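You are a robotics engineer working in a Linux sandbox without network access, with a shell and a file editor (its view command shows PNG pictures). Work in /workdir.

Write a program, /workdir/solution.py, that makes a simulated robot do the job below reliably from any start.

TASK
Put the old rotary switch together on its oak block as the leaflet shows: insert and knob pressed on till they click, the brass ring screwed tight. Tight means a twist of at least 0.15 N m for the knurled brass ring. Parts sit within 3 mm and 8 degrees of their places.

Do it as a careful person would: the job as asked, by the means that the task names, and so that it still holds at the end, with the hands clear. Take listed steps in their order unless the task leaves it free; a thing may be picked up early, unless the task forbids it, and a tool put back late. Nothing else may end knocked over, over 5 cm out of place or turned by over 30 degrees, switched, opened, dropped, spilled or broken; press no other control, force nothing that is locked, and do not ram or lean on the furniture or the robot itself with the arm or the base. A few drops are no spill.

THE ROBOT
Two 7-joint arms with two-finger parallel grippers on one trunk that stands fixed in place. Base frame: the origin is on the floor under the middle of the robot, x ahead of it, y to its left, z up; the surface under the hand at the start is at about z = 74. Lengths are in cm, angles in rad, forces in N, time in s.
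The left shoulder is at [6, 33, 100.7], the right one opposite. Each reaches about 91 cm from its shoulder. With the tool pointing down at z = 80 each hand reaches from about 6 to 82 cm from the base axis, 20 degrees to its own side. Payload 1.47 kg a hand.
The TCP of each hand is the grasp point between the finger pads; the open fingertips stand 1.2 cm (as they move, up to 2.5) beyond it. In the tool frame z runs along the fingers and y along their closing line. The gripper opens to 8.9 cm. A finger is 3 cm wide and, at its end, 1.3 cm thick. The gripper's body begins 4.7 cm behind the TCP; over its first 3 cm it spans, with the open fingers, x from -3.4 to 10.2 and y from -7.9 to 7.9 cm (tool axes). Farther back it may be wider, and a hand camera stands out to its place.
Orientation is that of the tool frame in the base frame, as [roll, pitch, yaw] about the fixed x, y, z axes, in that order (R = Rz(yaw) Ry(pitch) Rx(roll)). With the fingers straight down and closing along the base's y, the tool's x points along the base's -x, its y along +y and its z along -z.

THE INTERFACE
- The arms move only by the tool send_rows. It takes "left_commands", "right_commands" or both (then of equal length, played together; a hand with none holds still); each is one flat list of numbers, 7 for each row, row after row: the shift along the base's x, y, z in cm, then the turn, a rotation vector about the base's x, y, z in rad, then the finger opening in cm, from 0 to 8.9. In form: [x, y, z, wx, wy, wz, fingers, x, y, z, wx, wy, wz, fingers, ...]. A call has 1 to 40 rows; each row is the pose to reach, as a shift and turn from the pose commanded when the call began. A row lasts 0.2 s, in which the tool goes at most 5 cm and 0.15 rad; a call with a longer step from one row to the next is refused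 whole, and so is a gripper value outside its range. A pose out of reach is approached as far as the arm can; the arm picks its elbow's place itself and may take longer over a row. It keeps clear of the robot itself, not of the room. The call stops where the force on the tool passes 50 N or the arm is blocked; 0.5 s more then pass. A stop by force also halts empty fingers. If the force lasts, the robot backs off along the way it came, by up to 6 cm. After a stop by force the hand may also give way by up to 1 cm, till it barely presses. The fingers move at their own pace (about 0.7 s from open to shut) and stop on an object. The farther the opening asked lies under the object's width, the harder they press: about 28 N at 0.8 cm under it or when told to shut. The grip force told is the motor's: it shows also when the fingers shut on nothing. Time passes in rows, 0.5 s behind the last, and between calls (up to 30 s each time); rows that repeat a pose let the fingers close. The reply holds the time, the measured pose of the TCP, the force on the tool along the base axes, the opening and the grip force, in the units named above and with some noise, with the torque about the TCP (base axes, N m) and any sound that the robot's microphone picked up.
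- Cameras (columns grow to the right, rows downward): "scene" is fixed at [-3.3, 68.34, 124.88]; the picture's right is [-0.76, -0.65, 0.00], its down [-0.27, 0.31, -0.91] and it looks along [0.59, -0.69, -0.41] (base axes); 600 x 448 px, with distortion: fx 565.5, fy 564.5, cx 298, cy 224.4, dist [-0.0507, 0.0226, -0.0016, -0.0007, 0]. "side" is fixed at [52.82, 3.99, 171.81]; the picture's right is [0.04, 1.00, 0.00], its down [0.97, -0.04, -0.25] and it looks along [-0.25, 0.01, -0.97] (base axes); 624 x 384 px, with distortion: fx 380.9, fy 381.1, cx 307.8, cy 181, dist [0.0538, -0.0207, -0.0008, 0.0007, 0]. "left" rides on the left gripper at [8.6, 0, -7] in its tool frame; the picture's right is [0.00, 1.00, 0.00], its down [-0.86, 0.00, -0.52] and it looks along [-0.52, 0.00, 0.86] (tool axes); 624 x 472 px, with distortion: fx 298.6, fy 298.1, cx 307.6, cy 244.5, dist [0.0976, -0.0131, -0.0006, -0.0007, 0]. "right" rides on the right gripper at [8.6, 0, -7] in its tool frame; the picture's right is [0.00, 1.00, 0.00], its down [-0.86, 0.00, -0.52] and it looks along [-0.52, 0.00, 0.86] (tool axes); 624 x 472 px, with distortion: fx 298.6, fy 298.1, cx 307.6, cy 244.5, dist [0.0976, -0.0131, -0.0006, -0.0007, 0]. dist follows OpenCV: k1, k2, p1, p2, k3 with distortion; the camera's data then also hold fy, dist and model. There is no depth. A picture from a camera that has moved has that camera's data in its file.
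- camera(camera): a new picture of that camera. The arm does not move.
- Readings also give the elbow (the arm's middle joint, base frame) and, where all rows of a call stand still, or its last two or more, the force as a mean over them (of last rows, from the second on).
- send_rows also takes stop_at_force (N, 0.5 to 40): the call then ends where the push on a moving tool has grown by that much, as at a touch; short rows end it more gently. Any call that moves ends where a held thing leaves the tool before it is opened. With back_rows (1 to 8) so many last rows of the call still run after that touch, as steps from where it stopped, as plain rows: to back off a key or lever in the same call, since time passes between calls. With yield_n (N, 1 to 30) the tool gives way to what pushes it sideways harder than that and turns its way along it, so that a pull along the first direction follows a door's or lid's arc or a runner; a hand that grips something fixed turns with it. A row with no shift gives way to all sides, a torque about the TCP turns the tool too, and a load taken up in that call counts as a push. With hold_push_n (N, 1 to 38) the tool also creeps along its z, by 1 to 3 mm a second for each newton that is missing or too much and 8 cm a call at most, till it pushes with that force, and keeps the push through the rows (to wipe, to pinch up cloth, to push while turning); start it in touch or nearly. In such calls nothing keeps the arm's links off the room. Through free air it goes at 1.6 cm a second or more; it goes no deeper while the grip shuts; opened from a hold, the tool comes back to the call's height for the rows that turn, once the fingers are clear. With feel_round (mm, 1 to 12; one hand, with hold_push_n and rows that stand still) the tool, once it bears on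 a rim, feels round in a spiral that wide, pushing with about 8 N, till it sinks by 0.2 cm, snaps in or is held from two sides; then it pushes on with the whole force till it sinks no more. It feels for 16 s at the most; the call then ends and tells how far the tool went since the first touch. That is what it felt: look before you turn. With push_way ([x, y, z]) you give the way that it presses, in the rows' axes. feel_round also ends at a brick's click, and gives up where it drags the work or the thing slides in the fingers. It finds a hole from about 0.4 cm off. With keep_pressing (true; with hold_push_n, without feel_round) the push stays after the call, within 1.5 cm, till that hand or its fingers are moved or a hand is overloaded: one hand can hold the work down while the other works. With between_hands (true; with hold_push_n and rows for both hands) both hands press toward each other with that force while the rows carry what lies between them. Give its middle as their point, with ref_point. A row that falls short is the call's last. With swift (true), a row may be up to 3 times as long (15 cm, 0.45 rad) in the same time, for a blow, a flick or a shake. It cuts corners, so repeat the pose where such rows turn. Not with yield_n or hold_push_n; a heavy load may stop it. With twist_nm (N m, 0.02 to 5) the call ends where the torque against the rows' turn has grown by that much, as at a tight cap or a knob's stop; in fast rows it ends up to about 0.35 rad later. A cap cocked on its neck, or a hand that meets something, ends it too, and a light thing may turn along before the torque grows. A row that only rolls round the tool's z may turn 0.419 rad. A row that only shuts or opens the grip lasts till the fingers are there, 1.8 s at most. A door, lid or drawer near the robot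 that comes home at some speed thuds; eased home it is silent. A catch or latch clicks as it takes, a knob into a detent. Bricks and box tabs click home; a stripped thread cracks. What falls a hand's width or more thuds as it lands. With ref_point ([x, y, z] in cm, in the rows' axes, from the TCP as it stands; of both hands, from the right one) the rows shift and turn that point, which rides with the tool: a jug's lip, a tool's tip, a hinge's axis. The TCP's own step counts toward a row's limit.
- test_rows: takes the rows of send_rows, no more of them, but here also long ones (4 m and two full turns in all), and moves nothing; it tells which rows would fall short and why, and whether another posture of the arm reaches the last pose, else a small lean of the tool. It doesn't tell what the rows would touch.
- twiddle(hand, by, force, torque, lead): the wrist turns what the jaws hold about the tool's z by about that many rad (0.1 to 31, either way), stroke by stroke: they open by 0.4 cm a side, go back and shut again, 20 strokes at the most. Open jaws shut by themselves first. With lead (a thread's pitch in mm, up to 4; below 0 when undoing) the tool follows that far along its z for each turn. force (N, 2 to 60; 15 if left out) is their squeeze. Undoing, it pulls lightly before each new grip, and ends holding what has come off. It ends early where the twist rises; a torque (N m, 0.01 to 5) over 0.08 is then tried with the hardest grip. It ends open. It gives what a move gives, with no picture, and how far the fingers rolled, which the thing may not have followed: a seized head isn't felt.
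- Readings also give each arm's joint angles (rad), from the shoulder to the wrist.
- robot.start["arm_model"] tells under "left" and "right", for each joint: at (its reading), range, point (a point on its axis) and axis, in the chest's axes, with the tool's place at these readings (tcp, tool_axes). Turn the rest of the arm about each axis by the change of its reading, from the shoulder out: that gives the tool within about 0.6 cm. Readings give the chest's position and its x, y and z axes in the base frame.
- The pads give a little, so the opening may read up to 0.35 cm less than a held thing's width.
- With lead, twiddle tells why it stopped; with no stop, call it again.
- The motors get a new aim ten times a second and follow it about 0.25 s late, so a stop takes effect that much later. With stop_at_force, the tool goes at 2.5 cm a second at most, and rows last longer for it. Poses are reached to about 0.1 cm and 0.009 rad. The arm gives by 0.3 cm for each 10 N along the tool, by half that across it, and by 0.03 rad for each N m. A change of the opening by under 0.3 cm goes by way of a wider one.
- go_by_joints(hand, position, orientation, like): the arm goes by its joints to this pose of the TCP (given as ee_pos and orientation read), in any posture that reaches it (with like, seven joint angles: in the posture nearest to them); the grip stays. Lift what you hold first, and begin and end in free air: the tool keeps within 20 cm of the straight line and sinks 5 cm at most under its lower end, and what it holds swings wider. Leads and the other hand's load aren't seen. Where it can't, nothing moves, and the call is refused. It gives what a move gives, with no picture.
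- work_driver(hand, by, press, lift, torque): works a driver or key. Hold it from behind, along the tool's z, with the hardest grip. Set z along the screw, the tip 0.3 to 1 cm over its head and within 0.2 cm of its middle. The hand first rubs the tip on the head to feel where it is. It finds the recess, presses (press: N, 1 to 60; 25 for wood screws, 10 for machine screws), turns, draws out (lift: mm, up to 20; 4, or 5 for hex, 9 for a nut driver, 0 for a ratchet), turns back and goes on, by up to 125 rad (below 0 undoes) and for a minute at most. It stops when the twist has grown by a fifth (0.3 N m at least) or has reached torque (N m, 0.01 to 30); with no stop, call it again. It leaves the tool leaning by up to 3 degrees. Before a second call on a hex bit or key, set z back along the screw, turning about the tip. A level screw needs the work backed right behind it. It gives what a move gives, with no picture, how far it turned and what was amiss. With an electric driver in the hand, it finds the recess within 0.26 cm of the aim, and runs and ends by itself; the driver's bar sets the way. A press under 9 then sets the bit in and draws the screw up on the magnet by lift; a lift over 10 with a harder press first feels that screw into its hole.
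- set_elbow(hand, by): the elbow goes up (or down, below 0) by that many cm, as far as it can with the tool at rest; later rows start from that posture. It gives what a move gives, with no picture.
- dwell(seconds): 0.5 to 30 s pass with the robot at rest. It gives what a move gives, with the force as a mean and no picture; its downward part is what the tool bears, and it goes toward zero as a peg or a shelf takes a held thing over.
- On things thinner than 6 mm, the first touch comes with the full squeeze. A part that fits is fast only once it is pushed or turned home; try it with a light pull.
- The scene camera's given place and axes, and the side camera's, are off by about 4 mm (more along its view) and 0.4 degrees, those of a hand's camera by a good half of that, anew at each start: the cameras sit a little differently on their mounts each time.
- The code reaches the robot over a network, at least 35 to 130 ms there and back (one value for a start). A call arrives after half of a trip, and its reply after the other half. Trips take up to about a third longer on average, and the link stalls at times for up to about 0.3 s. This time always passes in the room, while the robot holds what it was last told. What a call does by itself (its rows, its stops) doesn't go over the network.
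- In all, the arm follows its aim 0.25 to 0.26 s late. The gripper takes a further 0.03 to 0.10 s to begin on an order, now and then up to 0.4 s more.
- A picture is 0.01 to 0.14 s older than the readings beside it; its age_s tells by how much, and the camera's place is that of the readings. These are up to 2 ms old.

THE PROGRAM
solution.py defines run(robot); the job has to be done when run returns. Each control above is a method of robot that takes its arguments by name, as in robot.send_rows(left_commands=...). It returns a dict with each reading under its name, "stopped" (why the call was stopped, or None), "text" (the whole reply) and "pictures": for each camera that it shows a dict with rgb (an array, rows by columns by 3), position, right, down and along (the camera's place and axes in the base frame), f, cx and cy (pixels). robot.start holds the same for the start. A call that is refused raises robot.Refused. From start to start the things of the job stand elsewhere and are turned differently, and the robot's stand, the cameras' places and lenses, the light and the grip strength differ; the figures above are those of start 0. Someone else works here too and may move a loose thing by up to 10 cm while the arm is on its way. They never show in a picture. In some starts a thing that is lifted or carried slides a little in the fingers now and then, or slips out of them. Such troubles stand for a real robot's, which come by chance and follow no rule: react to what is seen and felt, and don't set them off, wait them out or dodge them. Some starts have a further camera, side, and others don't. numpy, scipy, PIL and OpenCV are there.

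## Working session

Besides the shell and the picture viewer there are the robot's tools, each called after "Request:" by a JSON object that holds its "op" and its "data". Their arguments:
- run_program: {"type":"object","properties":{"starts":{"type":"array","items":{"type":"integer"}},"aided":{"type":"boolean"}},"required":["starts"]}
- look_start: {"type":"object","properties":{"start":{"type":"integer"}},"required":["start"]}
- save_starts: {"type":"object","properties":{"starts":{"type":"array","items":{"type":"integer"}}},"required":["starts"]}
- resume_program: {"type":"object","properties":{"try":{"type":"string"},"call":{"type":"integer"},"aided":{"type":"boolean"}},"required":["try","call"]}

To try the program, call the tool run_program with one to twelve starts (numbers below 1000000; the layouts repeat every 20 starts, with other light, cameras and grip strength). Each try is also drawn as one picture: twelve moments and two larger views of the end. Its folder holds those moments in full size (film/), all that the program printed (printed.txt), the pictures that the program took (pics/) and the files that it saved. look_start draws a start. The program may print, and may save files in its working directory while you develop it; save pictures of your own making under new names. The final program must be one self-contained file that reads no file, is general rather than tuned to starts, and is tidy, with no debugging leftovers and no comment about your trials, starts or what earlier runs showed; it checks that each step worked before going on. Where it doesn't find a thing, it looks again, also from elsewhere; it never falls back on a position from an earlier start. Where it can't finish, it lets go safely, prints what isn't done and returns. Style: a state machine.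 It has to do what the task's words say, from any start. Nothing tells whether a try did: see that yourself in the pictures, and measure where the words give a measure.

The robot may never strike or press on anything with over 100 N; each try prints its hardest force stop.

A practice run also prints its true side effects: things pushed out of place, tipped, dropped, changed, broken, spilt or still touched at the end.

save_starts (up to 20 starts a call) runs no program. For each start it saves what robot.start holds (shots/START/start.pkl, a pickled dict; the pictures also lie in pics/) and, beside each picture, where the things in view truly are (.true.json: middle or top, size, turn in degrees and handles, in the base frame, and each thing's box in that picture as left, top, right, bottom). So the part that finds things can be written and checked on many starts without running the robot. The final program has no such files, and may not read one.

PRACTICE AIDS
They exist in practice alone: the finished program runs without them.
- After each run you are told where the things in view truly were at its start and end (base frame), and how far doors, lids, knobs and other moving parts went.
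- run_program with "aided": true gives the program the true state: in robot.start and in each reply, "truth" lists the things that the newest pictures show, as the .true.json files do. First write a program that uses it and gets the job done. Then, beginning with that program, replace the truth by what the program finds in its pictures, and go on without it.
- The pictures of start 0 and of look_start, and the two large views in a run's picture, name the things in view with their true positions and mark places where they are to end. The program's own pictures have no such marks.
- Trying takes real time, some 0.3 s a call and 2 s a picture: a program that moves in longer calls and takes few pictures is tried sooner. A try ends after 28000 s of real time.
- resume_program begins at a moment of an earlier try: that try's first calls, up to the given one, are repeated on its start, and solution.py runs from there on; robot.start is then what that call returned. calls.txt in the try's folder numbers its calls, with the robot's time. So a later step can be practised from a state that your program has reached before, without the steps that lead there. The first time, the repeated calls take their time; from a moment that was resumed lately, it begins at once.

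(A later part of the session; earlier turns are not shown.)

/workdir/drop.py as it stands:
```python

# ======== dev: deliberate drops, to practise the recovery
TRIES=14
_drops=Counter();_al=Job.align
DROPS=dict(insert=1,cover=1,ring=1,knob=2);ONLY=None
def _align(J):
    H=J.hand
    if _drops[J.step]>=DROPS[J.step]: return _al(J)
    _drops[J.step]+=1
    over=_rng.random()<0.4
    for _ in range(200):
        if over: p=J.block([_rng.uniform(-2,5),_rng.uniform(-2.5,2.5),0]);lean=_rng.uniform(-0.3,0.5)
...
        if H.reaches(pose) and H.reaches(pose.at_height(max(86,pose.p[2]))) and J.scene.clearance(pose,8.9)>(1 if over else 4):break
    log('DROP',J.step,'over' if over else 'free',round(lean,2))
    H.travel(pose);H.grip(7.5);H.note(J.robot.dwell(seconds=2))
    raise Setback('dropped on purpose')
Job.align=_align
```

```bash
cd /workdir && cat src/c_scene.py src/d_hand.py
```

```text
# ---------------------------------------------------------------- what is known of the table

TALLEST = 27.5
HALF_WIDTH = 55.0
LEAN_BACK = np.array([0.4, 0.0, 0.0])


def turn_to_holes(view, insert):
    """Turn the insert so that its holes lie on dark spots in white, with the brass terminals between them."""
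    holes, terminals = box((-1.51, 1.51), (0,), (1.58,)), box((0,), (-1.55, 1.55), (1.9,))
    beside = box((-1.42, 1.42), (-0.52, 0.52), (1.58,))

    def likeness(pose):
        dark, white, brass = (view.sample(pose(points), {"insert": pose}) for points in (holes, beside, terminals))
        return np.nan_to_num(white[0] - dark[0] + 2 * (brass[2] - dark[2]), nan=-np.inf)

    return max((upright(insert.p, yaw) for yaw in np.arange(0, np.pi, 0.05)), key=likeness)


def lacks_hole(view, bodies):
    """Whether the place of the bare block's dark hole shows plain wood, as when the block is seen wrong way round."""
    hole_, wood = (view.sample(bodies["block"](points), bodies)[0]
                   for points in (box((-0.15, 0.15), (-0.15, 0.15), (2,)), box((-1, 0, 1), (-1.6, 1.6), (2,))))
    return hole_ > 0.4 * wood


class Scene:
    """Where the things were last seen, which of them are on the block, and where the table is bare."""

    def __init__(self):
        self.bodies, self.stack, self.missing = {}, ["block"], set(SHAPES)
        self.bare = np.zeros(GRID.shape[:2], bool)
        self.room = np.zeros(self.bare.shape, np.float32)
        self.ends = np.array([-HALF_WIDTH, HALF_WIDTH])

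    @property
    def present(self):
        return {name: pose for name, pose in self.bodies.items() if name not in self.missing or name in self.stack}

    def on_axis(self, height):
        return self.bodies["block"].shifted(UP * height)

    def sits(self, name, height):
        """Whether a part was measured upright at this height, where nothing but the switch can hold it."""
        return abs(self.bodies[name].p[2] - TABLE - height) < 0.22 and self.bodies[name].tilt < 0.1

    def lose(self, name):
        self.missing.add(name)
        self.stack = [other for other in self.stack if other != name]

    def put_on(self, name, height):
        self.bodies[name] = self.on_axis(height)
        self.missing.discard(name)
        self.stack += [name] * (name not in self.stack)

    def note_table(self, view):
        """Extend the map of the distance to anything tall or unseen; small islands on the table are low things."""
        self.bare |= view.plan(0) == COLOUR["table"]
        near_edge = GRID[..., 0] < 30
        blocked = cv2.morphologyEx((~self.bare & ~near_edge).astype(np.uint8), cv2.MORPH_OPEN, disc(5.5 / CELL))
        blocked |= cv2.dilate(blocked, disc(1.5 / CELL)) & ~self.bare
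        outside, inside = (cv2.distanceTransform(area, cv2.DIST_L2, 5) for area in (1 - blocked, blocked))
        self.room = (outside - inside) * CELL
        across = GRID[0, self.bare[abs(GRID[:, 0, 0] - 45) < 13].mean(0) > 0.3, 1]
        self.ends = np.clip([across.min(initial=0) - 2, across.max(initial=0) + 2], -HALF_WIDTH, HALF_WIDTH)

    def room_at(self, points):
        cells = np.clip(np.round((points[..., :2] - CORNER) / CELL).astype(int), 0, np.array(self.bare.shape) - 1)
        return self.room[cells[..., 0], cells[..., 1]]

    def headroom(self, tool, opening):
        """The hand's distance from tall things and walls. The leaflet leans back, so there is more room higher up."""
        balls = hand_balls(opening)
        centres, radii = tool(balls[:, :3]), balls[:, 3]
        heights = centres[:, 2] - TABLE
        beside = self.room_at(centres - np.outer(heights, LEAN_BACK))
        walls = ((centres[:, 1:2] - self.ends) * (1, -1)).min(1)
        return float((np.minimum(np.maximum(beside, heights - TALLEST), walls) - radii).min())

    def clearance(self, tool, opening, but=()):
        """The hand's distance from tall things and from the block and the parts."""
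        balls = hand_balls(opening)
        gaps = [(piece.distance((pose.inverse() @ tool)(balls[:, :3])) - balls[:, 3]).min()
                for name, pose in self.present.items() if name not in but for piece in SHAPES[name] if piece.solid]
        return min([self.headroom(tool, opening) - 1, *gaps])

    def in_sight(self, eye, point, but):
        screens = [(SHAPES[name], pose) for name, pose in self.present.items() if name not in but]
        return not screened(eye, point[None], screens)[0]

    def group(self, name):
        return self.stack if name == "block" else [name]

    def judge(self, view, name, guess, span, freedom=None):
        """Fit a thing from a guess and rate the result by its edges and its colours."""
        names = self.group(name)
        rough = name == "block" and not view.hand.calibrated
        freedom = freedom or (ROUGHLY_LEVEL if rough else LEVEL)
        bodies, quality = fit([view], names, {**self.present, **guess}, span, freedom)
        if name == "insert" and quality > 0.5:
            bodies[name] = turn_to_holes(view, bodies[name])
            bodies, quality = fit([view], names, bodies, 0.15, freedom)
        if names == ["block"] and lacks_hole(view, bodies):
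            quality /= 2
        score = float(min(quality, view.agreement(names, bodies) + 0.1))
        sunk = UP * (TABLE - bodies[name].p[2]) * rough
        return score, {n: bodies[n].shifted(sunk) for n in names}

    def accept(self, name, results, least=0.55):
        score, bodies = max(results, key=lambda result: result[0], default=(0.0, {}))
        if score > least:
            self.bodies.update(bodies)
            self.missing.discard(name)
        return score > least

    def fits_near(self, view, name, span=0.7, carried=()):
        """Rated fits of a thing near its last place."""
        results = []
        for turn in (0, -0.1, 0.1) if name == "block" else (0,):
            motion = about(self.bodies[name].p, UP * turn)
            guess = dict(carried, **{n: motion @ self.bodies[n] for n in self.group(name)})
            results.append(self.judge(view, name, guess, span))
            if results[-1][0] > 0.8:
                break
        return results

    def fits_anywhere(self, view, name):
        """Good fits of a thing that stands on the table, from all over the picture."""
        group, yaws, turns = {name: Pose()}, [0.0], [0.0]
        if name == "block":
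            middle = upright([-4.2, 0, 0])
            group = {n: middle @ self.bodies[name].inverse() @ self.bodies[n] for n in self.stack[1:]}
            group, yaws, turns = {name: middle, **group}, np.arange(0, np.pi, 0.1), [0, np.pi]
        elif name == "knob":
            yaws, turns = np.arange(0, np.pi, 0.26), [0, -0.5, 0.5]
        results = []
        for x, y, yaw in candidates(view.plan(1.0 if name == "ring" else 1.7), group, yaws):
            for turn in turns:
                guess = {n: upright([x, y, TABLE], yaw + turn) @ pose for n, pose in group.items()}
                results.append(self.judge(view, name, guess, 1.0))
            if max(score for score, _ in results) > 0.85:
                break
        if name != "block" and "block" not in self.missing:
            results = [result for result in results if self.gap_to_block([result[1][name].p + UP]) > 0.5]
        return [result for result in results if result[0] > 0.7]

    def follow(self, view, name, **options):
        """Measure a thing near its last place. Returns whether it is there."""
        return self.accept(name, self.fits_near(view, name, **options))

    def search(self, view, name):
        """Measure a thing near its last place, or else wherever it stands. Returns whether it was found."""
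        results = [] if name in self.missing else self.fits_near(view, name)
        if all(score < 0.8 for score, _ in results):
            results += self.fits_anywhere(view, name)
        return self.accept(name, results)

    def gap_to_block(self, points):
        local = self.bodies["block"].inverse()(points)
        return min(piece.distance(local).min() for piece in SHAPES["block"] if piece.solid)

    def search_stack(self, view, name):
        """Look for a part on the switch's axis, between its entry and its rest. Returns whether it is there."""
        heights = np.linspace(PARTS[name].seat, PARTS[name].entry, 5)
        results = [self.judge(view, name, {name: self.on_axis(height)}, 0.4, STACKED) for height in heights]
        return self.accept(name, results, 0.6)

    def strays(self, view, name, near):
        """The patches on the table that may be a part lying anyhow; the nearer and the fitter in size, the earlier."""
        size = ConvexHull(CLOUDS[name]).area / 5
        others = {other: pose for other, pose in self.present.items() if other != name}
        patches = [patch for patch in view.patches(name, others) if 0.25 < patch.area / size < 2.5
                   and self.room_at(patch.place) > 0 and patch.place[0] > 18
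                   and self.ends[0] < patch.place[1] < self.ends[1]]
        return sorted(patches, key=lambda patch: abs(np.log(patch.area / size))
                      + np.log(3 + np.linalg.norm((patch.place - near)[:2])))

    def search_anyhow(self, views, name, spot):
        """Look for a part near a spot in any attitude, in pictures from several sides. Returns whether it is there."""
        patches = [patch for view in views for patch in self.strays(view, name, spot)[:1]
                   if np.linalg.norm(patch.place - spot) < 8]
        results = []
        for guess in attitudes(name, patches) if len(patches) > 1 else ():
            if name == "ring" and guess.tilt > np.pi / 2:
                guess = guess @ RING_TURNED_OVER
            bodies, quality = fit(views, [name], {**self.present, name: guess}, 0.4, FREE)
            colour = np.sort([view.agreement([name], bodies) for view in views])[-2:].mean()
            pose = bodies[name]
            cloud = pose(CLOUDS[name])
            low = cloud[:, 2].min() - TABLE
            if min(low, self.gap_to_block(cloud)) < -0.5 or low > 0.6 and self.gap_to_block(cloud - UP * low) > 0.5:
                continue
            if name == "ring" and name in self.bodies and pose.R[:, 2] @ self.bodies[name].R[:, 2] < -0.7:
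                pose = pose @ RING_TURNED_OVER
            if pose.tilt < 0.1:
                pose = upright([*pose.p[:2], TABLE if low < 0.6 else pose.p[2]], pose.yaw)
            results.append((min(quality, float(colour) + 0.15), {name: pose}))
        return self.accept(name, results, 0.7)


# ---------------------------------------------------------------- the arms

CRUISE = TABLE + 12
ABOVE_ALL = TABLE + 31
WRIST_RANGE = 2.85
GIVE = np.array([0.015, 0.015, 0.03])


class Setback(Exception):
    """A step did not go as planned."""


class Hand:
    """One arm with its gripper and camera. The aim is the commanded pose, which the readings show with some play."""

    def __init__(self, robot, name, scene, sounds):
        self.robot, self.name, self.scene, self.sounds, self.reading = robot, name, scene, sounds, robot.start
        self.side = 1 if name == "left" else -1
        self.model = robot.start["arm_model"][name]
        self.chest = Pose(robot.start["chest position"], np.transpose(robot.start["chest axes"]))
        self.limits = np.array(self.model["range"]) + (0.1, -0.1)
        self.limits[4:6] = (-1.6, 1.6), (0.15, 2.6)  # keep the wrist from flipping
        self.shoulder = self.chest(self.model["point"][0])
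        self.aim, self.asked = self.pose, min(8.9, self.opening)
        picture = robot.start["pictures"][name]
        axes = Rotation.from_matrix(np.c_[picture["right"], picture["down"], picture["along"]]).as_matrix()
        self.mount, self.calibrated = self.pose.inverse() @ Pose(picture["position"], axes), False
        self.refused = []

    def read(self, what):
        return np.array(self.reading[f"{self.name}_{what}"], float)

    @property
    def pose(self):
        return Pose(self.read("ee_pos"), Rotation.from_euler("xyz", self.read("orientation")).as_matrix())

    @property
    def opening(self):
        return float(self.read("opening"))

    @property
    def push(self):
        return float(self.read("contact_force")[2])

    @property
    def twist(self):
        return float(self.read("wrist_torque")[2])

    @property
    def holding(self):
        return self.opening > self.asked + 0.6

    def holds(self, width):
        return self.holding and abs(self.opening - width) < 0.4

    def distance(self, p):
        return float(np.linalg.norm((p - self.shoulder)[:2]))

    def bearing(self, p):
        return float(np.arctan2(p[1] - self.shoulder[1], p[0] - self.shoulder[0]))

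    def wrist(self, pose):
        """The last joint's angle for a pose: 0 with the camera facing back from beyond the hand."""
        return wrap(pose.yaw - self.bearing(pose.p) - np.pi)

    def posed(self, p, wrist, lean=0.0):
        return pointing_down(p, self.bearing(p) + np.pi + wrist, lean)

    def viewing(self, spot, wrist, lean, distance):
        """The pose whose camera has a spot in the middle of its picture."""
        pose = self.posed(spot, wrist, lean)
        return pose.shifted(spot - pose(self.mount([0, 0, distance])))

    @property
    def parking(self):
        return self.posed([*self.shoulder[:2] + (20, 6 * self.side), ABOVE_ALL], 0.0)

    def forward(self, joints):
        """The tool's pose and the elbow's place at these joint angles."""
        links = [self.chest]
        for point, axis, turn in zip(self.model["point"], self.model["axis"], joints - self.model["at"]):
            links.append(links[-1] @ about(point, np.multiply(axis, turn)))
        tool = Pose(self.model["tcp"], np.transpose(self.model["tool_axes"]))
        return links[-1] @ tool, links[3](self.model["point"][3])

    def posture(self, pose):
        """Joint angles for a pose with the elbow up and, for the walls' sake, inside the shoulder; and their error."""
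        def miss(joints):
            tool, elbow = self.forward(joints)
            outward = np.logaddexp(0, self.side * (elbow[1] - self.shoulder[1]) + 2)
            return np.r_[tool.p - pose.p, 30 * rotvec(tool.R @ pose.R.T), 0.1 * joints[2], 0.03 * outward]

        guess = np.array(self.model["at"])
        guess[[0, 2, 4, 6]] = -self.side * self.bearing(pose.p), 0, 0, self.side * self.wrist(pose)
        found = least_squares(miss, guess, method="lm", ftol=1e-3, max_nfev=160)
        return found.x, abs(found.fun[:6]).max() + abs(found.x - np.clip(found.x, *self.limits.T)).max()

    def reaches(self, pose):
        """Whether the arm can take this pose, clear of itself and of the other hand where that one parks."""
        joint, camera = pose([0, 0, -24.7]), pose(self.mount.p)
        stretch = np.hypot(self.distance(joint) - 7.6, joint[2] - self.shoulder[2])
        other = self.parking.p[:2] * (1, -1)
        return (stretch < 62 and self.distance(joint) > 17 and self.distance(camera) > 13
                and min(np.linalg.norm(point[:2] - other) for point in (pose.p, joint)) > 19
                and abs(self.wrist(pose)) < WRIST_RANGE
                and all(np.linalg.norm((camera - bad(self.mount.p))[:2]) > 3 for bad in self.refused)
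                and self.posture(pose)[1] < 0.03)

    def choose(self, poses, merit):
        """The pose of most merit among those that the arm reaches, also from above."""
        for pose in sorted(poses, key=merit, reverse=True):
            if self.reaches(pose) and self.reaches(pose.at_height(max(pose.p[2], CRUISE + 2))):
                return pose
        raise Setback("out of reach")

    def look(self):
        return View(self.robot.camera(camera=self.name)["pictures"][self.name], self, self.pose, self.opening)

    def note(self, reply):
        """Take in a reply. Returns whether a stop came that was asked for; any other stop is a setback."""
        self.reading, stop = reply, reply["stopped"]
        for line in reply["text"].splitlines():
            if line.startswith("heard"):
                self.sounds.update(re.findall(r"[a-z]+", line))
        if stop:
            self.aim = self.pose.shifted(-GIVE * self.read("contact_force"))
            if "asked" not in stop:
                raise Setback(stop)
        return bool(stop)

    def send(self, rows, **options):
        """Play rows of a shift and a turn each. Returns whether a touch or a twist ended them early."""
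        flat = [float(value) for row in rows for value in (*row, self.asked)]
        if self.note(self.robot.send_rows(**{self.name + "_commands": flat}, **options)):
            return True
        aim = Pose(self.aim.p + rows[-1][:3], rot(rows[-1][3:]) @ self.aim.R)
        gap = self.pose.p - GIVE * self.read("contact_force") - aim.p
        share = 1.0 if "hold_push_n" in options or np.linalg.norm(gap) > 0.6 else 0.4
        self.aim = Pose(aim.p + share * gap, rot(share * rotvec(self.pose.R @ aim.R.T)) @ aim.R)
        return False

    def move(self, goal, step=3.0, **options):
        """A short straight move."""
        whole = np.r_[goal.p - self.aim.p, rotvec(goal.R @ self.aim.R.T)]
        count = min(int(max(np.linalg.norm(whole[:3]) / step, np.linalg.norm(whole[3:]) / 0.13)) + 1, 38)
        return self.send([whole * min(1, k / count) for k in range(1, count + 3)], **options)

    def rise(self, z, step=3.0):
        if self.aim.p[2] < z - 0.3:
            self.move(self.aim.at_height(z), step)

    def roll(self, angle, step=0.4, **options):
        count = int(abs(angle) / step) + 1
        return self.send([np.r_[0, 0, 0, UP * angle * min(1, k / count)] for k in range(1, count + 3)], **options)

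    def press(self, force):
        self.send([np.zeros(6)] * 5, hold_push_n=force)

    def settle(self, goal, within):
        """The arm lands a little differently each time: ask for the pose until it is near enough."""
        for _ in range(8):
            if np.linalg.norm((goal.p - self.pose.p)[:2]) < within:
                break
            self.move(goal)

    def grip(self, opening):
        self.asked = float(np.clip(opening, 0, 8.9))
        self.send([np.zeros(6)] * 2)

    def stations(self, corners, spacing):
        """Poses at most this far apart along corners that are given as (x, y, z, wrist, lean)."""
        poses = []
        for a, b in zip(corners, corners[1:]):
            count = int(np.ceil(np.linalg.norm((b - a) * (1, 1, 1, 6, 25)) / spacing))
            poses += [self.posed(c[:3], *c[3:]) for c in np.linspace(a, b, count + 1)[1:]]
        return poses

    def travel(self, goal):
        """Go up, across and down on the lowest clear way, barely leaning; the wrist turns under way, first or last."""
        joint = self.side * self.read("joint angles")[6]
        ways = []
        for level in np.linspace(CRUISE, ABOVE_ALL, 4):
            start, end = (pose.at_height(max(pose.p[2], level)) for pose in (self.aim, goal))
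            first = np.r_[start.p, joint + wrap(self.wrist(start) - joint), start.lean]
            last = np.r_[end.p, self.wrist(end), end.lean]
            a, b = (np.r_[corner[:4], corner[4] * (abs(corner[4]) < 0.38)] for corner in (first, last))
            ways += [[first, a, *via, b, last] for via in ([], [np.r_[a[:3], b[3:]]], [np.r_[b[:3], a[3:]]])]
        ways.sort(key=lambda way: -min([2.5] + [self.scene.headroom(at, self.opening) for at in self.stations(way, 2)]))
        way = next((way for way in ways if all(self.posture(at)[1] < 0.1 for at in self.stations(way, 13))), None)
        if way is None:
            raise Setback("out of reach")
        self.rise(way[0][2])
        try:
            for pose in self.stations(way, 13):
                self.swing(pose)
        except (Setback, self.robot.Refused):
            self.refused = self.refused[-3:] + [goal]
            raise
        if goal.p[2] < self.aim.p[2] - 0.3:
            self.move(goal)

    def swing(self, pose):
        self.note(self.robot.go_by_joints(hand=self.name, position=pose.p.tolist(), like=self.posture(pose)[0].tolist(),
                                          orientation=Rotation.from_matrix(pose.R).as_euler("xyz").tolist()))
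        self.aim = pose
```

```bash
cd /workdir && sed -n 1,420p src/e_job.py
```

```text
# ---------------------------------------------------------------- the job

HOVER = 9.2
TRIES, VISITS = 14, 40

PITCH = 0.1
FREE_TURNS = 5.75
STROKE = 4.2
TIGHT, FIRM = 0.17, 0.28


class State(Enum):
    SURVEY = auto()
    LOCATE = auto()
    CALIBRATE = auto()
    GRASP = auto()
    REGRIP = auto()
    DRAG = auto()
    SET_DOWN = auto()
    ALIGN = auto()
    SEAT = auto()
    INSPECT = auto()
    SCREW = auto()
    TIGHTEN = auto()
    PROVE = auto()
    CHECK = auto()
    RECOVER = auto()
    STOP = auto()


class Job:
    """The state machine: each state is a method that does a step, checks it and returns the next state."""

    def __init__(self, robot):
        self.robot, self.scene, self.sounds = robot, Scene(), Counter()
        self.hands = [Hand(robot, name, self.scene, self.sounds) for name in ("left", "right")]
        self.hand = None
        self.steps = ["insert", "cover", "ring", "screw", "knob", "check"]
        self.setbacks, self.visits, self.doubts = Counter(), Counter(), []
        self.held = None  # the part's pose in the fingers
        self.put_back = None  # the hand's lean at which the held part is to go back on the table
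        self.astray = False  # the part may lie anyhow
        self.released = False  # the part was let go on the switch
        self.turns, self.proofs = 0.0, []

    def run(self):
        state = State.SURVEY
        while state is not State.STOP and self.setbacks[self.step] < TRIES and self.visits[self.step, state] < VISITS:
            self.visits[self.step, state] += 1
            try:
                state = getattr(self, state.name.lower())()
            except (Setback, self.robot.Refused) as reason:
                print(f"{self.step}: {reason}")
                self.setbacks[self.step] += 1
                state = State.RECOVER
        self.let_go()
        left = self.doubts + self.steps
        print("Not done: " + ", ".join(left) if left else "The switch is put together.")

    @property
    def step(self):
        return self.steps[0]

    @property
    def clicks(self):
        return self.sounds["snap"] - self.sounds["pop"]

    @property
    def block(self):
        return self.scene.bodies["block"]

    def advance(self):
        self.steps.pop(0)
        self.released = False
        return State.LOCATE if self.steps else State.STOP

    # -- finding things

    def survey(self):
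        for hand in self.hands:
            self.take_stock(View(self.robot.start["pictures"][hand.name], hand, hand.pose, hand.opening))
        for hand in self.hands:
            hand.swing(hand.aim)  # draws the elbow in
            hand.travel(hand.parking)
            self.take_stock(hand.look())
        return State.LOCATE

    def take_stock(self, view):
        self.scene.note_table(view)
        for name in sorted(self.scene.missing):
            if name != self.step or not (self.astray or self.held):
                self.scene.search(view, name)

    def use(self, hand):
        if self.hand not in (None, hand):
            self.hand.travel(self.hand.parking)
        self.hand = hand

    def sight(self, name):
        """Measure a thing in a new picture, wherever it is in it."""
        view = self.hand.look()
        if not self.scene.search(view, name):
            self.scene.missing.add(name)
            raise Setback(f"the {name} is not in sight")
        return view

    def lookouts(self, name):
        """Hands and poses to look from: at the thing's last place first, then all over the table."""
        spots = [(40, 0), (40, -28), (40, 28), (58, -25), (58, 25), (28, 0)]
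        if name in self.scene.bodies:
            spots.insert(0, self.scene.bodies[name].p[:2])
        for wrists in ((2.5, -2.5), (1.2, -1.2, 0.0)):
            for spot in (np.r_[spot, TABLE] for spot in spots):
                hands = [self.hand] if self.held else \
                    sorted(self.hands, key=lambda hand: hand.distance(spot) - 15 * (hand is self.hand))
                for wrist in wrists:
                    poses = [(hand, hand.viewing(spot, wrist, 0, 44)) for hand in hands]
                    yield from [(hand, pose) for hand, pose in poses
                                if hand.reaches(pose) and self.scene.headroom(pose, hand.opening) > 1][:1]

    def look_round(self, spot):
        """Pictures of a spot from several sides."""
        hand, views = self.hand, []
        hand.grip(8.9)
        for wrist, lean in ((2.5, 0), (1.5, 0.35), (0.5, 0), (1.2, -0.25)):
            poses = [hand.viewing(spot, side * wrist, lean, distance)
                     for side in (hand.side, -hand.side) for distance in (21, 25)]
            poses = [pose for pose in poses if hand.reaches(pose) and self.scene.clearance(pose, hand.opening) > 1]
            if poses:
                hand.travel(poses[0])
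                views.append(hand.look())
        return views

    def find(self, name):
        """Look for a missing thing from place to place; for a part, also examine the patches of its colour."""
        scene, lookouts, tried = self.scene, self.lookouts(name), []
        while name in scene.missing:
            hand, pose = next(lookouts, (None, None))
            if hand is None:
                self.setbacks[self.step] += TRIES // 2
                self.astray = False
                raise Setback(f"the {name} is nowhere to be seen")
            self.use(hand)
            hand.travel(pose)
            view = hand.look()
            self.take_stock(view)
            patches = scene.strays(view, name, scene.bodies.get(name, pose).p) if name in PARTS else []
            for spot in (patch.place for patch in patches[:2]):
                if name in scene.missing and sum(np.linalg.norm(spot - other) < 3 for other in tried) < 2:
                    tried.append(spot)
                    self.use(max(self.hands, key=lambda hand: (self.within_reach(hand, spot), hand.calibrated)))
                    views = self.look_round(spot)
                    if len(views) > 1 and scene.search_anyhow(views, name, spot):
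                        self.astray = False

    def within_reach(self, hand, p):
        return hand.reaches(hand.posed([*p[:2], CRUISE + 2], 0.0))

    def locate(self):
        """Make sure of the things for this step, and choose the hand."""
        if self.put_back is not None:
            return State.SET_DOWN
        needed = ["block"] + [self.step] * (self.step in PARTS and not self.released and not self.held)
        for name in needed:
            self.find(name)
        if not self.held:
            places = [self.scene.bodies[name].p for name in needed]
            coming = [self.block.p] + [pose.p for pose in self.scene.present.values()]
            self.use(max(self.hands, key=lambda hand: ([self.within_reach(hand, p) for p in reversed(places)],
                                                       hand.calibrated, -max(map(hand.distance, coming)))))
        if not self.within_reach(self.hand, self.block.p):
            if not self.held and len(needed) == 1:
                raise Setback("the block is out of reach")
            self.put_back = 0.0 if self.held else None
            return State.SET_DOWN if self.held else State.GRASP
        if not self.hand.calibrated and not self.held:
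            return State.CALIBRATE
        if self.step not in PARTS:
            return State[self.step.upper()]
        return State.INSPECT if self.released else State.ALIGN if self.held else State.GRASP

    def calibrate(self):
        """Find how the camera sits on the gripper, from pictures of the block taken from several sides."""
        hand, mount, views = self.hand, self.hand.mount, self.look_round(self.block([1.5, 0, 2]))
        for view in views:
            self.scene.search(view, "block")
        bodies, quality = fit(views, self.scene.stack, self.scene.present, 1.0, calibrate=True)
        if quality < 0.85:
            hand.mount = mount
            self.scene.missing.add("block")
            raise Setback("the pictures of the block disagree")
        self.scene.bodies.update(bodies)
        hand.calibrated = True
        return State.LOCATE

    # -- moving the parts

    def best_pose(self, p, yaws, opening, but):
        """Of the tool poses with these yaws at a place, the one with room, a view of the tips and an easy wrist."""
        hand, scene = self.hand, self.scene

        def merit(pose):
            room = min(2.0, scene.clearance(pose, opening, but))
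            sees = room > 0.1 and scene.in_sight(pose(hand.mount.p), pose([0, 0, 2.4]), but)
            return room + 2 * sees - 0.2 * abs(abs(hand.wrist(pose)) - 1.9)

        return hand.choose([pointing_down(p, yaw) for yaw in yaws], merit)

    def grasp_pose(self):
        part, body = PARTS[self.step], self.scene.bodies[self.step]
        keyed = {"insert": np.pi / 2 + np.linspace(-0.6, 0.6, 5), "knob": [0.0]}
        yaws = np.add.outer([body.yaw, body.yaw + np.pi], keyed.get(self.step, np.arange(0, np.pi, 0.2))).ravel()
        return self.best_pose(body.p + UP * (part.tip + fingertip(part.width)), yaws, part.width + 2, [self.step])

    def grasp(self):
        hand, name, part, bodies = self.hand, self.step, PARTS[self.step], self.scene.bodies
        hand.grip(part.width + 2)
        for _ in range(3):
            goal, expected = self.grasp_pose(), bodies[name]
            if expected.tilt > 0.1 or self.scene.clearance(goal, part.width + 2, [name]) < 0.1:
                return State.REGRIP
            hand.travel(goal.at_height(max(goal.p[2] + 6, CRUISE + 2)))
            self.sight(name)
            shift, turn = bodies[name].p - expected.p, wrap(bodies[name].yaw - expected.yaw, np.pi) * part.keyed
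            if np.linalg.norm(shift) < 1.5 and abs(turn) < 0.3:
                break
        else:
            raise Setback(f"the {name} does not keep still")
        goal = pointing_down(goal.p + shift, goal.yaw + turn)
        hand.move(goal.at_height(max(goal.p[2] + 3, CRUISE - 3)))
        if hand.move(goal, 0.5, stop_at_force=4):
            raise Setback("the fingers met something")
        hand.settle(goal, 0.1)
        view = hand.look()
        if not self.scene.follow(view, name, span=0.4) and self.scene.in_sight(view.camera.p, bodies[name].p, [name]):
            raise Setback(f"the {name} is not between the fingers")
        hand.grip(part.width - 1.5)
        if not hand.holds(part.width):
            raise Setback(f"the fingers did not close on the {name}")
        return self.lift()

    def regrip(self):
        """Take a part that lies askew or hemmed in, in order to set it down better."""
        hand, name = self.hand, self.step
        for goal, width, lean in regrips(name, self.scene.bodies[name]):
            stages = ((goal, 1.2), (goal, 0), (goal.shifted(2 * UP), 1.2), (goal.at_height(CRUISE), 1.2))
            if all(self.scene.clearance(pose, width + play, [name]) > 0.1 for pose, play in stages) \
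                    and hand.reaches(goal) and hand.reaches(goal.at_height(CRUISE)):
                break
        else:
            return State.DRAG
        hand.grip(width + 1.2)
        hand.travel(goal.at_height(CRUISE))
        hand.settle(goal.at_height(CRUISE), 0.1)
        if hand.move(goal, 0.4, stop_at_force=4) and hand.pose.p[2] > goal.p[2] + 0.3:
            raise Setback("the fingers met something")
        hand.grip(0)
        if not hand.holding:
            raise Setback(f"the fingers did not close on the {name}")
        self.put_back = lean
        return self.lift()

    def drag(self):
        """Pull a part that cannot be taken away from the block, with the shut fingers on its top."""
        hand, name = self.hand, self.step
        cloud = self.scene.bodies[name](CLOUDS[name])
        away = self.block.R[:, 1] * np.sign(self.block.inverse()(cloud.mean(0))[1])
        top = np.r_[cloud.mean(0)[:2], cloud[:, 2].max() + fingertip(0)]
        goal = self.best_pose(top + 0.9 * away, self.block.yaw + np.arange(0, 2 * np.pi, np.pi / 4), 0, [name])
        if self.scene.gap_to_block(cloud) < 3 and self.scene.clearance(goal, 0, [name]) > -0.1:
            hand.grip(0)
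            hand.travel(goal.at_height(CRUISE))
            if hand.move(goal.shifted(-0.7 * UP), 0.2, stop_at_force=3):
                hand.move(hand.aim.shifted(4 * away), 0.3)
        raise Setback(f"there was no room to take the {name}")

    def lift(self):
        hand = self.hand
        self.held = hand.pose.inverse() @ self.scene.bodies[self.step]
        self.scene.lose(self.step)
        hand.rise(hand.aim.p[2] + 1.5, 0.5)
        hand.rise(CRUISE)
        return State.LOCATE

    def measure_held(self, view):
        """Measure the part in the fingers, where it may have slid down."""
        name, tool, best = self.step, view.tool, 0.4
        if not self.hand.holds(PARTS[name].width):
            raise Setback(f"the {name} has left the fingers")
        guesses = [tool @ self.held.shifted([0, -self.held.p[1], slide]) for slide in (0, 0.4, 0.8, 1.2)]
        for guess in guesses:
            bodies, quality = fit([view], [name], {name: guess}, 0.25, IN_HAND, tool.R)
            if quality > best + 0.03:
                best, self.held = quality, tool.inverse() @ bodies[name]

    def carrying(self, foot, yaw):
        """The tool pose with this yaw that brings the held part's foot to a place."""
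        tool = pointing_down([0, 0, 0], yaw)
        return tool.shifted(foot - tool(self.held.p))

    def set_down(self):
        """Put the held part on a free spot of the table, if possible in the middle where both hands reach."""
        hand, name, scene, lean = self.hand, self.step, self.scene, self.put_back
        hanging = -(pointing_down([0, 0, 0], 0, lean) @ self.held)(CLOUDS[name])[:, 2].min()
        height = TABLE + max(hanging, reach_down(hand.opening, lean) + 0.2)
        poses = [hand.posed([x, y, height], wrist, lean)
                 for x in range(34, 56, 4) for y in range(-32, 33, 4) for wrist in (-2.0, -1.3, 1.3, 2.0)]
        goal = hand.choose(poses, lambda pose: min(5, scene.clearance(pose, 8.9), scene.clearance(pose, 0))
                           - 0.3 * max(0, abs(pose.p[1]) - 12) - 0.1 * abs(pose.p[0] - 45)
                           - 0.02 * np.linalg.norm(pose.p - hand.aim.p))
        hand.travel(goal.at_height(CRUISE))
        hand.move(goal.shifted(2.5 * UP))
        hand.move(goal.shifted(-0.4 * UP), 0.2, stop_at_force=3)
        if hand.pose.p[2] > goal.p[2] + 1.8:
            raise Setback(f"found no footing for the {name}")
        scene.bodies[name] = hand.pose @ self.held
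        self.held, self.put_back, self.astray = None, None, True
        hand.grip(hand.opening + 2)
        hand.rise(CRUISE)
        return State.LOCATE

    def turn_to_fit(self):
        return wrap(self.block.yaw - (self.hand.pose @ self.held).yaw, np.pi) * PARTS[self.step].keyed

    def align(self):
        """Bring the part just over its place, measuring it and the block in the same pictures."""
        hand, part, axis = self.hand, PARTS[self.step], self.block.p
        yaws = hand.pose.yaw + self.turn_to_fit() + np.arange(0, 2 * np.pi, np.pi if part.keyed else 0.2)
        yaw = self.best_pose(axis + UP * (part.rest + self.held.p[2]), yaws, part.width + 1.5, self.scene.stack).yaw
        hand.travel(self.carrying(axis + UP * HOVER, yaw))
        hand.move(self.carrying(axis + UP * min(HOVER, part.entry + 3), yaw))
        for within in (0.3, 0.06):
            view = hand.look()
            self.measure_held(view)
            if not self.scene.follow(view, "block", carried={self.step: hand.pose @ self.held}):
                self.scene.missing.add("block")
                raise Setback("the block is not under the hand")
            goal = self.carrying(self.block.p + UP * (part.entry + 0.5), hand.pose.yaw + self.turn_to_fit())
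            hand.move(goal, 1.5)
            hand.settle(goal, within)
        return State.SEAT

    def seat(self):
        """Lower the part till it bears, nudging it past lead-ins, and press a keyed one till it clicks."""
        hand, name, part = self.hand, self.step, PARTS[self.step]
        home, snaps = hand.aim.at_height(TABLE + part.rest + self.held.p[2]), self.sounds["snap"]
        for _ in range(3):
            touched = hand.move(home.shifted(-0.5 * UP), 0.15, stop_at_force=4)
            if not touched or hand.pose.p[2] < home.p[2] + 0.4:
                break
            hand.move(hand.aim.shifted(-0.4 * UP), 0.07)
            if hand.push > 4:
                break
        if name == "ring" and not touched:
            self.held, self.put_back = self.held @ RING_TURNED_OVER, 0.0
            raise Setback("the ring slides over its thread, so it is upside down")
        if hand.pose.p[2] > home.p[2] + 0.4 or not touched:
            raise Setback(f"the {name} did not go on")
        for _ in range(8 * part.keyed):
            if self.sounds["snap"] == snaps and hand.push < 15:
                hand.move(hand.aim.shifted(-0.15 * UP), 0.1)
        if part.keyed and self.sounds["snap"] == snaps:
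            raise Setback(f"the {name} did not click")
        hand.grip(part.width + 1.6)
        self.held, self.released = None, True
        self.scene.put_on(name, part.rest)
        return State.INSPECT

    def inspect(self):
        """See that the part sits where it should; if one picture leaves a doubt, look from all sides."""
        name, part, scene = self.step, PARTS[self.step], self.scene
        self.hand.rise(CRUISE + 1)
        scene.put_on(name, part.rest)
        if not (scene.search_stack(self.sight("block"), name) and scene.sits(name, part.rest)):
            scene.lose(name)
            self.astray = True
            self.find(name)
        if scene.sits(name, part.rest):
            scene.put_on(name, part.rest)
            return self.advance()
        print(f"{name}: it does not sit in its place")
        if name == "ring" and scene.sits(name, part.seat):
            scene.bodies[name] = scene.bodies[name] @ RING_TURNED_OVER
        self.released = False
        return State.LOCATE

    # -- the ring

    def grip_ring(self, wrist):
        """Close the fingers round the ring, clear of the cover, with the wrist at this angle."""
        hand, scene, ring = self.hand, self.scene, PARTS["ring"]
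        height = TABLE + ring.seat + 0.45 + fingertip(ring.width)
        scene.put_on("ring", max(ring.seat, ring.rest - PITCH * self.turns))
        if hand.asked != ring.width + 1.3:
            hand.grip(ring.width + 1.3)
        if np.linalg.norm(self.block.at_height(height).p - hand.aim.p) < 1:
            hand.roll(wrist - hand.wrist(hand.aim))
        else:
            hand.travel(hand.posed(self.block.at_height(CRUISE).p, wrist))
            self.sight("block")
            if np.linalg.norm((self.block.p - hand.aim.p)[:2]) > 1:
                raise Setback("the block has moved")
            if hand.move(hand.posed(self.block.at_height(height).p, wrist), 0.5, stop_at_force=4):
                raise Setback("the fingers met something")
        if not scene.follow(hand.look(), "block"):
            raise Setback("the ring is not between the fingers")
        goal = hand.posed(self.block.at_height(height).p, wrist)
        hand.move(goal)
        hand.settle(goal, 0.1)
        hand.grip(0)
        if not hand.holds(ring.width):
            raise Setback("the fingers did not close on the ring")

    def screw(self):
        """Run the ring down by one long, light stroke, stopping short of its seat so that the block does not turn."""
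        hand = self.hand
        if self.turns > FREE_TURNS - 0.1:
            return State.TIGHTEN
```

```bash
cd /workdir && sed -n 420,540p src/e_job.py; cat dev.py; cat drop.py; cat ev.py
```

```text
            return State.TIGHTEN
        self.grip_ring(STROKE / 2)
        try:
            hand.roll(-min(STROKE, (FREE_TURNS - self.turns) * 2 * np.pi), 0.35, hold_push_n=3, twist_nm=0.1)
        finally:
            self.turns += (STROKE / 2 - hand.wrist(hand.pose)) / (2 * np.pi)
        hand.grip(PARTS["ring"].width + 1.3)
        return State.SCREW

    def release_ring(self):
        self.hand.press(1)
        self.hand.grip(PARTS["ring"].width + 1.3)
        self.hand.rise(CRUISE)

    def tighten(self):
        """One slow stroke up to a firm twist, pushing down hard so that the block stays put."""
        hand, twists, push = self.hand, [0.0], 22
        self.grip_ring(STROKE / 2)
        hand.press(push)
        while len(twists) < 32 and np.mean(twists[-2:]) < FIRM and sum(twist > TIGHT for twist in twists) < 5:
            hand.roll(-0.1, 0.06, hold_push_n=push)
            twists.append(hand.twist)
        self.release_ring()
        self.turns += 0.5
        if len(twists) == 32:
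            raise Setback("the ring still turns freely")
        return State.PROVE

    def prove(self):
        """Under a hard push the fingers slide onto the cover and rub on it. So measure the twist under a light one."""
        hand, twists, push = self.hand, [0.0, 0.0], 10
        clear = TABLE + PARTS["ring"].seat + fingertip(PARTS["ring"].width) + 0.1
        self.grip_ring(STROKE / 2 - 0.25 * (len(self.proofs) % 3))
        hand.press(push)
        while len(twists) < 14 and sorted(twists)[-2] < TIGHT:
            hand.roll(-0.04, hold_push_n=push)
            if hand.pose.p[2] < clear:
                break
            twists.append(hand.twist)
        self.release_ring()
        self.proofs.append(np.mean(sorted(twists)[-2:]))
        if max(self.proofs) < TIGHT:
            if len(self.proofs) < 6:
                return State.PROVE if len(self.proofs) % 2 else State.TIGHTEN
            self.doubts.append(f"the ring's twist (only {max(self.proofs):.2f} N m was felt)")
        self.sight("block")
        return self.advance()

    # -- the clicks

    def press_on(self, height, opening):
        """Press the fingertips on the switch at this height over the table, across the knob's wing."""
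        hand = self.hand
        hand.grip(opening)
        yaws = hand.bearing(self.block.p) + np.arange(0.5, 2 * np.pi, 0.5)
        hand.travel(self.best_pose(self.block.p + UP * 14, yaws, opening, ()))
        self.sight("block")
        place = self.block.p + UP * (height + fingertip(opening))
        goal = self.best_pose(place, self.block.yaw + np.array([0, np.pi]), opening, self.scene.stack)
        hand.travel(goal.at_height(CRUISE + 1))
        hand.settle(goal.at_height(CRUISE + 1), 0.12)
        if hand.move(goal.shifted(-0.7 * UP), 0.25, stop_at_force=4):
            hand.move(hand.aim.shifted(-0.3 * UP), 0.1)
        hand.move(hand.aim.shifted(UP), 0.3)
        hand.rise(CRUISE + 1)

    def check(self):
        """Work on the ring or the knob can spring the insert from its pins: press it home again by the cover."""
        self.press_on(PARTS["ring"].seat, PARTS["ring"].width + 1.1)
        if self.clicks < 2 and self.setbacks[self.step]:
            self.press_on(PARTS["knob"].seat + 2.5, 0)
        if self.clicks < 2:
            self.setbacks[self.step] += TRIES // 4
            raise Setback("a part was heard to come loose and has not clicked again")
        return self.advance()

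    # -- when things go wrong

    def back_off(self):
        """Get back into free air, with the part if it is still in the fingers."""
        hand = self.hand
        if self.held and not hand.holding:
            self.scene.bodies[self.step] = hand.pose @ self.held
            self.held, self.put_back, self.astray = None, None, True
        if not self.held:
            hand.grip(hand.opening + 1.5)
        hand.rise(CRUISE + 1)

    def recover(self):
        """Trust a loose part's place no longer, and take a fresh grip on a held one that keeps failing."""
        if self.hand is None:
            return State.SURVEY
        self.back_off()
        if self.held and self.put_back is None and self.setbacks[self.step] % 3 == 2:
            self.put_back = 0.0
        if self.step in PARTS and not self.released and self.step not in self.scene.missing:
            self.scene.lose(self.step)
            self.astray = True
        return State.LOCATE

    def let_go(self):
        """Put down what is held and take the hand away."""
        for _ in range(3 if self.hand else 0):
            try:
                self.back_off()
                if self.held:
                    self.put_back = self.put_back or 0.0
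                    self.set_down()
                self.hand.travel(self.hand.parking)
                return
            except (Setback, self.robot.Refused) as reason:
                print(f"letting go: {reason}")


def run(robot):
    Job(robot).run()


# ======== dev logging
import pickle,sys,builtins,time,traceback
_LOG=open('log.txt','w',buffering=1)
def log(*a):builtins.print(*a,file=_LOG)
def print(*a):builtins.print(*a);log('!!',*a)
NAMES={'oak switch block':'block','porcelain switch insert':'insert','round switch cover':'cover','knurled brass ring':'ring','cream wing knob':'knob'}
Pose.__repr__=lambda s:f"<{np.round(s.p,2).tolist()} {np.degrees(s.yaw):.1f}>"
def true_poses(r):
    o={}
    for t in r.get('truth') or []:
        if t['name'] in NAMES:
            n=NAMES[t['name']];a=np.radians(t['yaw']);c=np.array(t['centre'],float);c[2]=t['foot_top_z'][0]
            if n=='block': c[:2]-=4.3*np.array([np.cos(a),np.sin(a)])
            o[n]=upright(c,a);o[n].tl=t['tilt']
    return o
JOB=[None];NPIC=[0]
def who():
    f=sys._getframe(2);o=[]
    while f and len(o)<2:
        if f.f_code.co_name not in('send','note','_note','_look','look','run','_st','<listcomp>','<genexpr>','<lambda>'):o.append(f.f_code.co_name)
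        f=f.f_back
    return '<'.join(o)
def show(tag,H):
    r=H.reading;J=JOB[0]
    extra=[l.split(';')[0] for l in r['text'].split('\n') if not l.startswith(('left_','right_','chest','time','left joints','right joints'))]
    T=true_poses(r);tr=''
    st=J.steps[0] if J.steps else ''
    for n in ['block']+(['insert','ring'] if st=='screw' else [st]):
        if n in T:
            q=T[n];tr+=f" {n}={np.round(q.p,2).tolist()}/{np.degrees(q.yaw):.0f}/{q.tl}"
            if n==st and np.linalg.norm(q.p-H.pose.p)<7:tr+=f" inhand={np.round(H.pose.inverse()(q.p),2).tolist()}"
    p=H.pose
    log(f"  [{r['time']:.0f}] {H.name[0]} {tag} {np.round(p.p,2).tolist()} y{np.degrees(p.yaw):.0f} F{H.read('contact_force').tolist()} Tz{H.read('wrist_torque')[2]} o{H.opening} g{H.read('grip_force'):.0f} E{np.round(H.read('elbow')).astype(int).tolist()} j{H.read('joint angles')[6]:.1f}{tr}",'|' if extra else '',*extra)
_n0,_v0,_a0,_j0,_m0,_fit0=Hand.note,View.__init__,Scene.accept,Job.__init__,Job.measure_held,fit
def _note(H,reply):
    w=who()
    try:return _n0(H,reply)
    finally:show(w,H)
def _view(v,picture,H,tool,opening):
    _v0(v,picture,H,tool,opening);tag=f'v{NPIC[0]:03d}';NPIC[0]+=1;J=JOB[0]
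    pickle.dump(dict(jpg=None,rgb=picture['rgb'],f=v.f[0],fy=v.f[1],cx=v.centre[0],cy=v.centre[1],dist=v.dist,tool=(tool.p,tool.R),mount=(H.mount.p,H.mount.R),opening=opening,hand=H.name,truth=H.reading.get('truth'),who=who(),
        bodies={k:(b.p,b.R) for k,b in J.scene.bodies.items()},stack=list(J.scene.stack),missing=set(J.scene.missing),held=J.held and (J.held.p,J.held.R),step=J.steps[0] if J.steps else None),open(tag+'.pkl','wb'))
    log('  LOOK',tag,who())
def _accept(S,name,results,least=0.55):
    ok=_a0(S,name,results,least);T=true_poses(JOB[0].hand.reading if JOB[0].hand else JOB[0].robot.start)
    e=f" err={np.round(S.bodies[name].p-T[name].p,2).tolist()}/{np.degrees(wrap(S.bodies[name].yaw-T[name].yaw,np.pi)):.0f}" if ok and name in T else ''
    log('  SEE',sys._getframe(1).f_code.co_name,name,ok,sorted((round(s,2) for s,_ in results),reverse=True)[:3],S.bodies[name] if ok else '',e);return ok
def _held(J,*a):
    _m0(J,*a);log('  HELD',J.held)
def fit(views,names,bodies,*a,**k):
    m=views[0].hand.mount if views else None
    b,q=_fit0(views,names,bodies,*a,**k);c=sys._getframe(1).f_code.co_name
    if c!='judge':log('  FIT',c,names[0],round(q,2),b[names[0]],*([np.round((m.inverse()@views[0].hand.mount).p,2),len(views)] if k.get('calibrate') else []))
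    return b,q
def _init(J,robot):_j0(J,robot);JOB[0]=J
Hand.note,View.__init__,Scene.accept,Job.__init__,Job.measure_held=_note,_view,_accept,_init,_held
def _wrapstate(n):
    f=getattr(Job,n)
    def _st(J):
        log('==',n.upper(),J.steps[0],f'clicks {J.clicks} turns {J.turns:.2f}');return f(J)
    setattr(Job,n,_st)
for _s in State:
    if hasattr(Job,_s.name.lower()):_wrapstate(_s.name.lower())
_run0=run
def run(robot):
    t=time.time()
    try:_run0(robot)
    except Exception:print(traceback.format_exc()[-1200:])
    J=JOB[0];print('sounds',dict(J.sounds),'real',round(time.time()-t),'sim',max(h.reading['time'] for h in J.hands),'pics',NPIC[0])
TRIES=10

# ======== dev: deliberate drops, to practise the recovery
TRIES=14
_drops=Counter();_al=Job.align
DROPS=dict(insert=1,cover=1,ring=1,knob=2);ONLY=None
def _align(J):
    H=J.hand
    if _drops[J.step]>=DROPS[J.step]: return _al(J)
    _drops[J.step]+=1
    over=_rng.random()<0.4
    for _ in range(200):
        if over: p=J.block([_rng.uniform(-2,5),_rng.uniform(-2.5,2.5),0]);lean=_rng.uniform(-0.3,0.5)
        else: p=np.r_[_rng.uniform(40,52),_rng.uniform(-25,25),0];lean=_rng.uniform(0.6,1.4)
        pose=H.posed([p[0],p[1],_rng.uniform(85,87) if over else _rng.uniform(82,86)],_rng.uniform(-2,2) if over else _rng.uniform(1,2.1)*_rng.choice([-1,1]),lean)
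        if H.reaches(pose) and H.reaches(pose.at_height(max(86,pose.p[2]))) and J.scene.clearance(pose,8.9)>(1 if over else 4):break
    log('DROP',J.step,'over' if over else 'free',round(lean,2))
    H.travel(pose);H.grip(7.5);H.note(J.robot.dwell(seconds=2))
    raise Setback('dropped on purpose')
Job.align=_align
import sys,re
run=sys.argv[1];a=int(sys.argv[2]) if len(sys.argv)>2 else 0;b=int(sys.argv[3]) if len(sys.argv)>3 else 10**9
pat=re.compile(r'^(!!|DROP|== (REGRIP|SET_DOWN|DRAG|GRASP|ALIGN|INSPECT|CALIB))|search_anyhow|grip<(regrip|set_down)|move<(regrip|set_down|drag)')
last=None
for i,l in enumerate(open(f'runs/{run}/log.txt')):
    if a<=i<b and pat.search(l):
        l=re.sub(r' E\[[^]]*\] j\S+','',l.strip());l=re.sub(r'block=\S+ \S+ \S+','',l);l=re.sub(r'clicks.*','',l);l=re.sub(r' Tz\S+','',l).replace(', ',',')
        l=re.sub(r'stopped in row (\d+) \(\w+ hand\): the (\w+).*',r'STOP\1:\2',l)
        print(i,l[:190])
```

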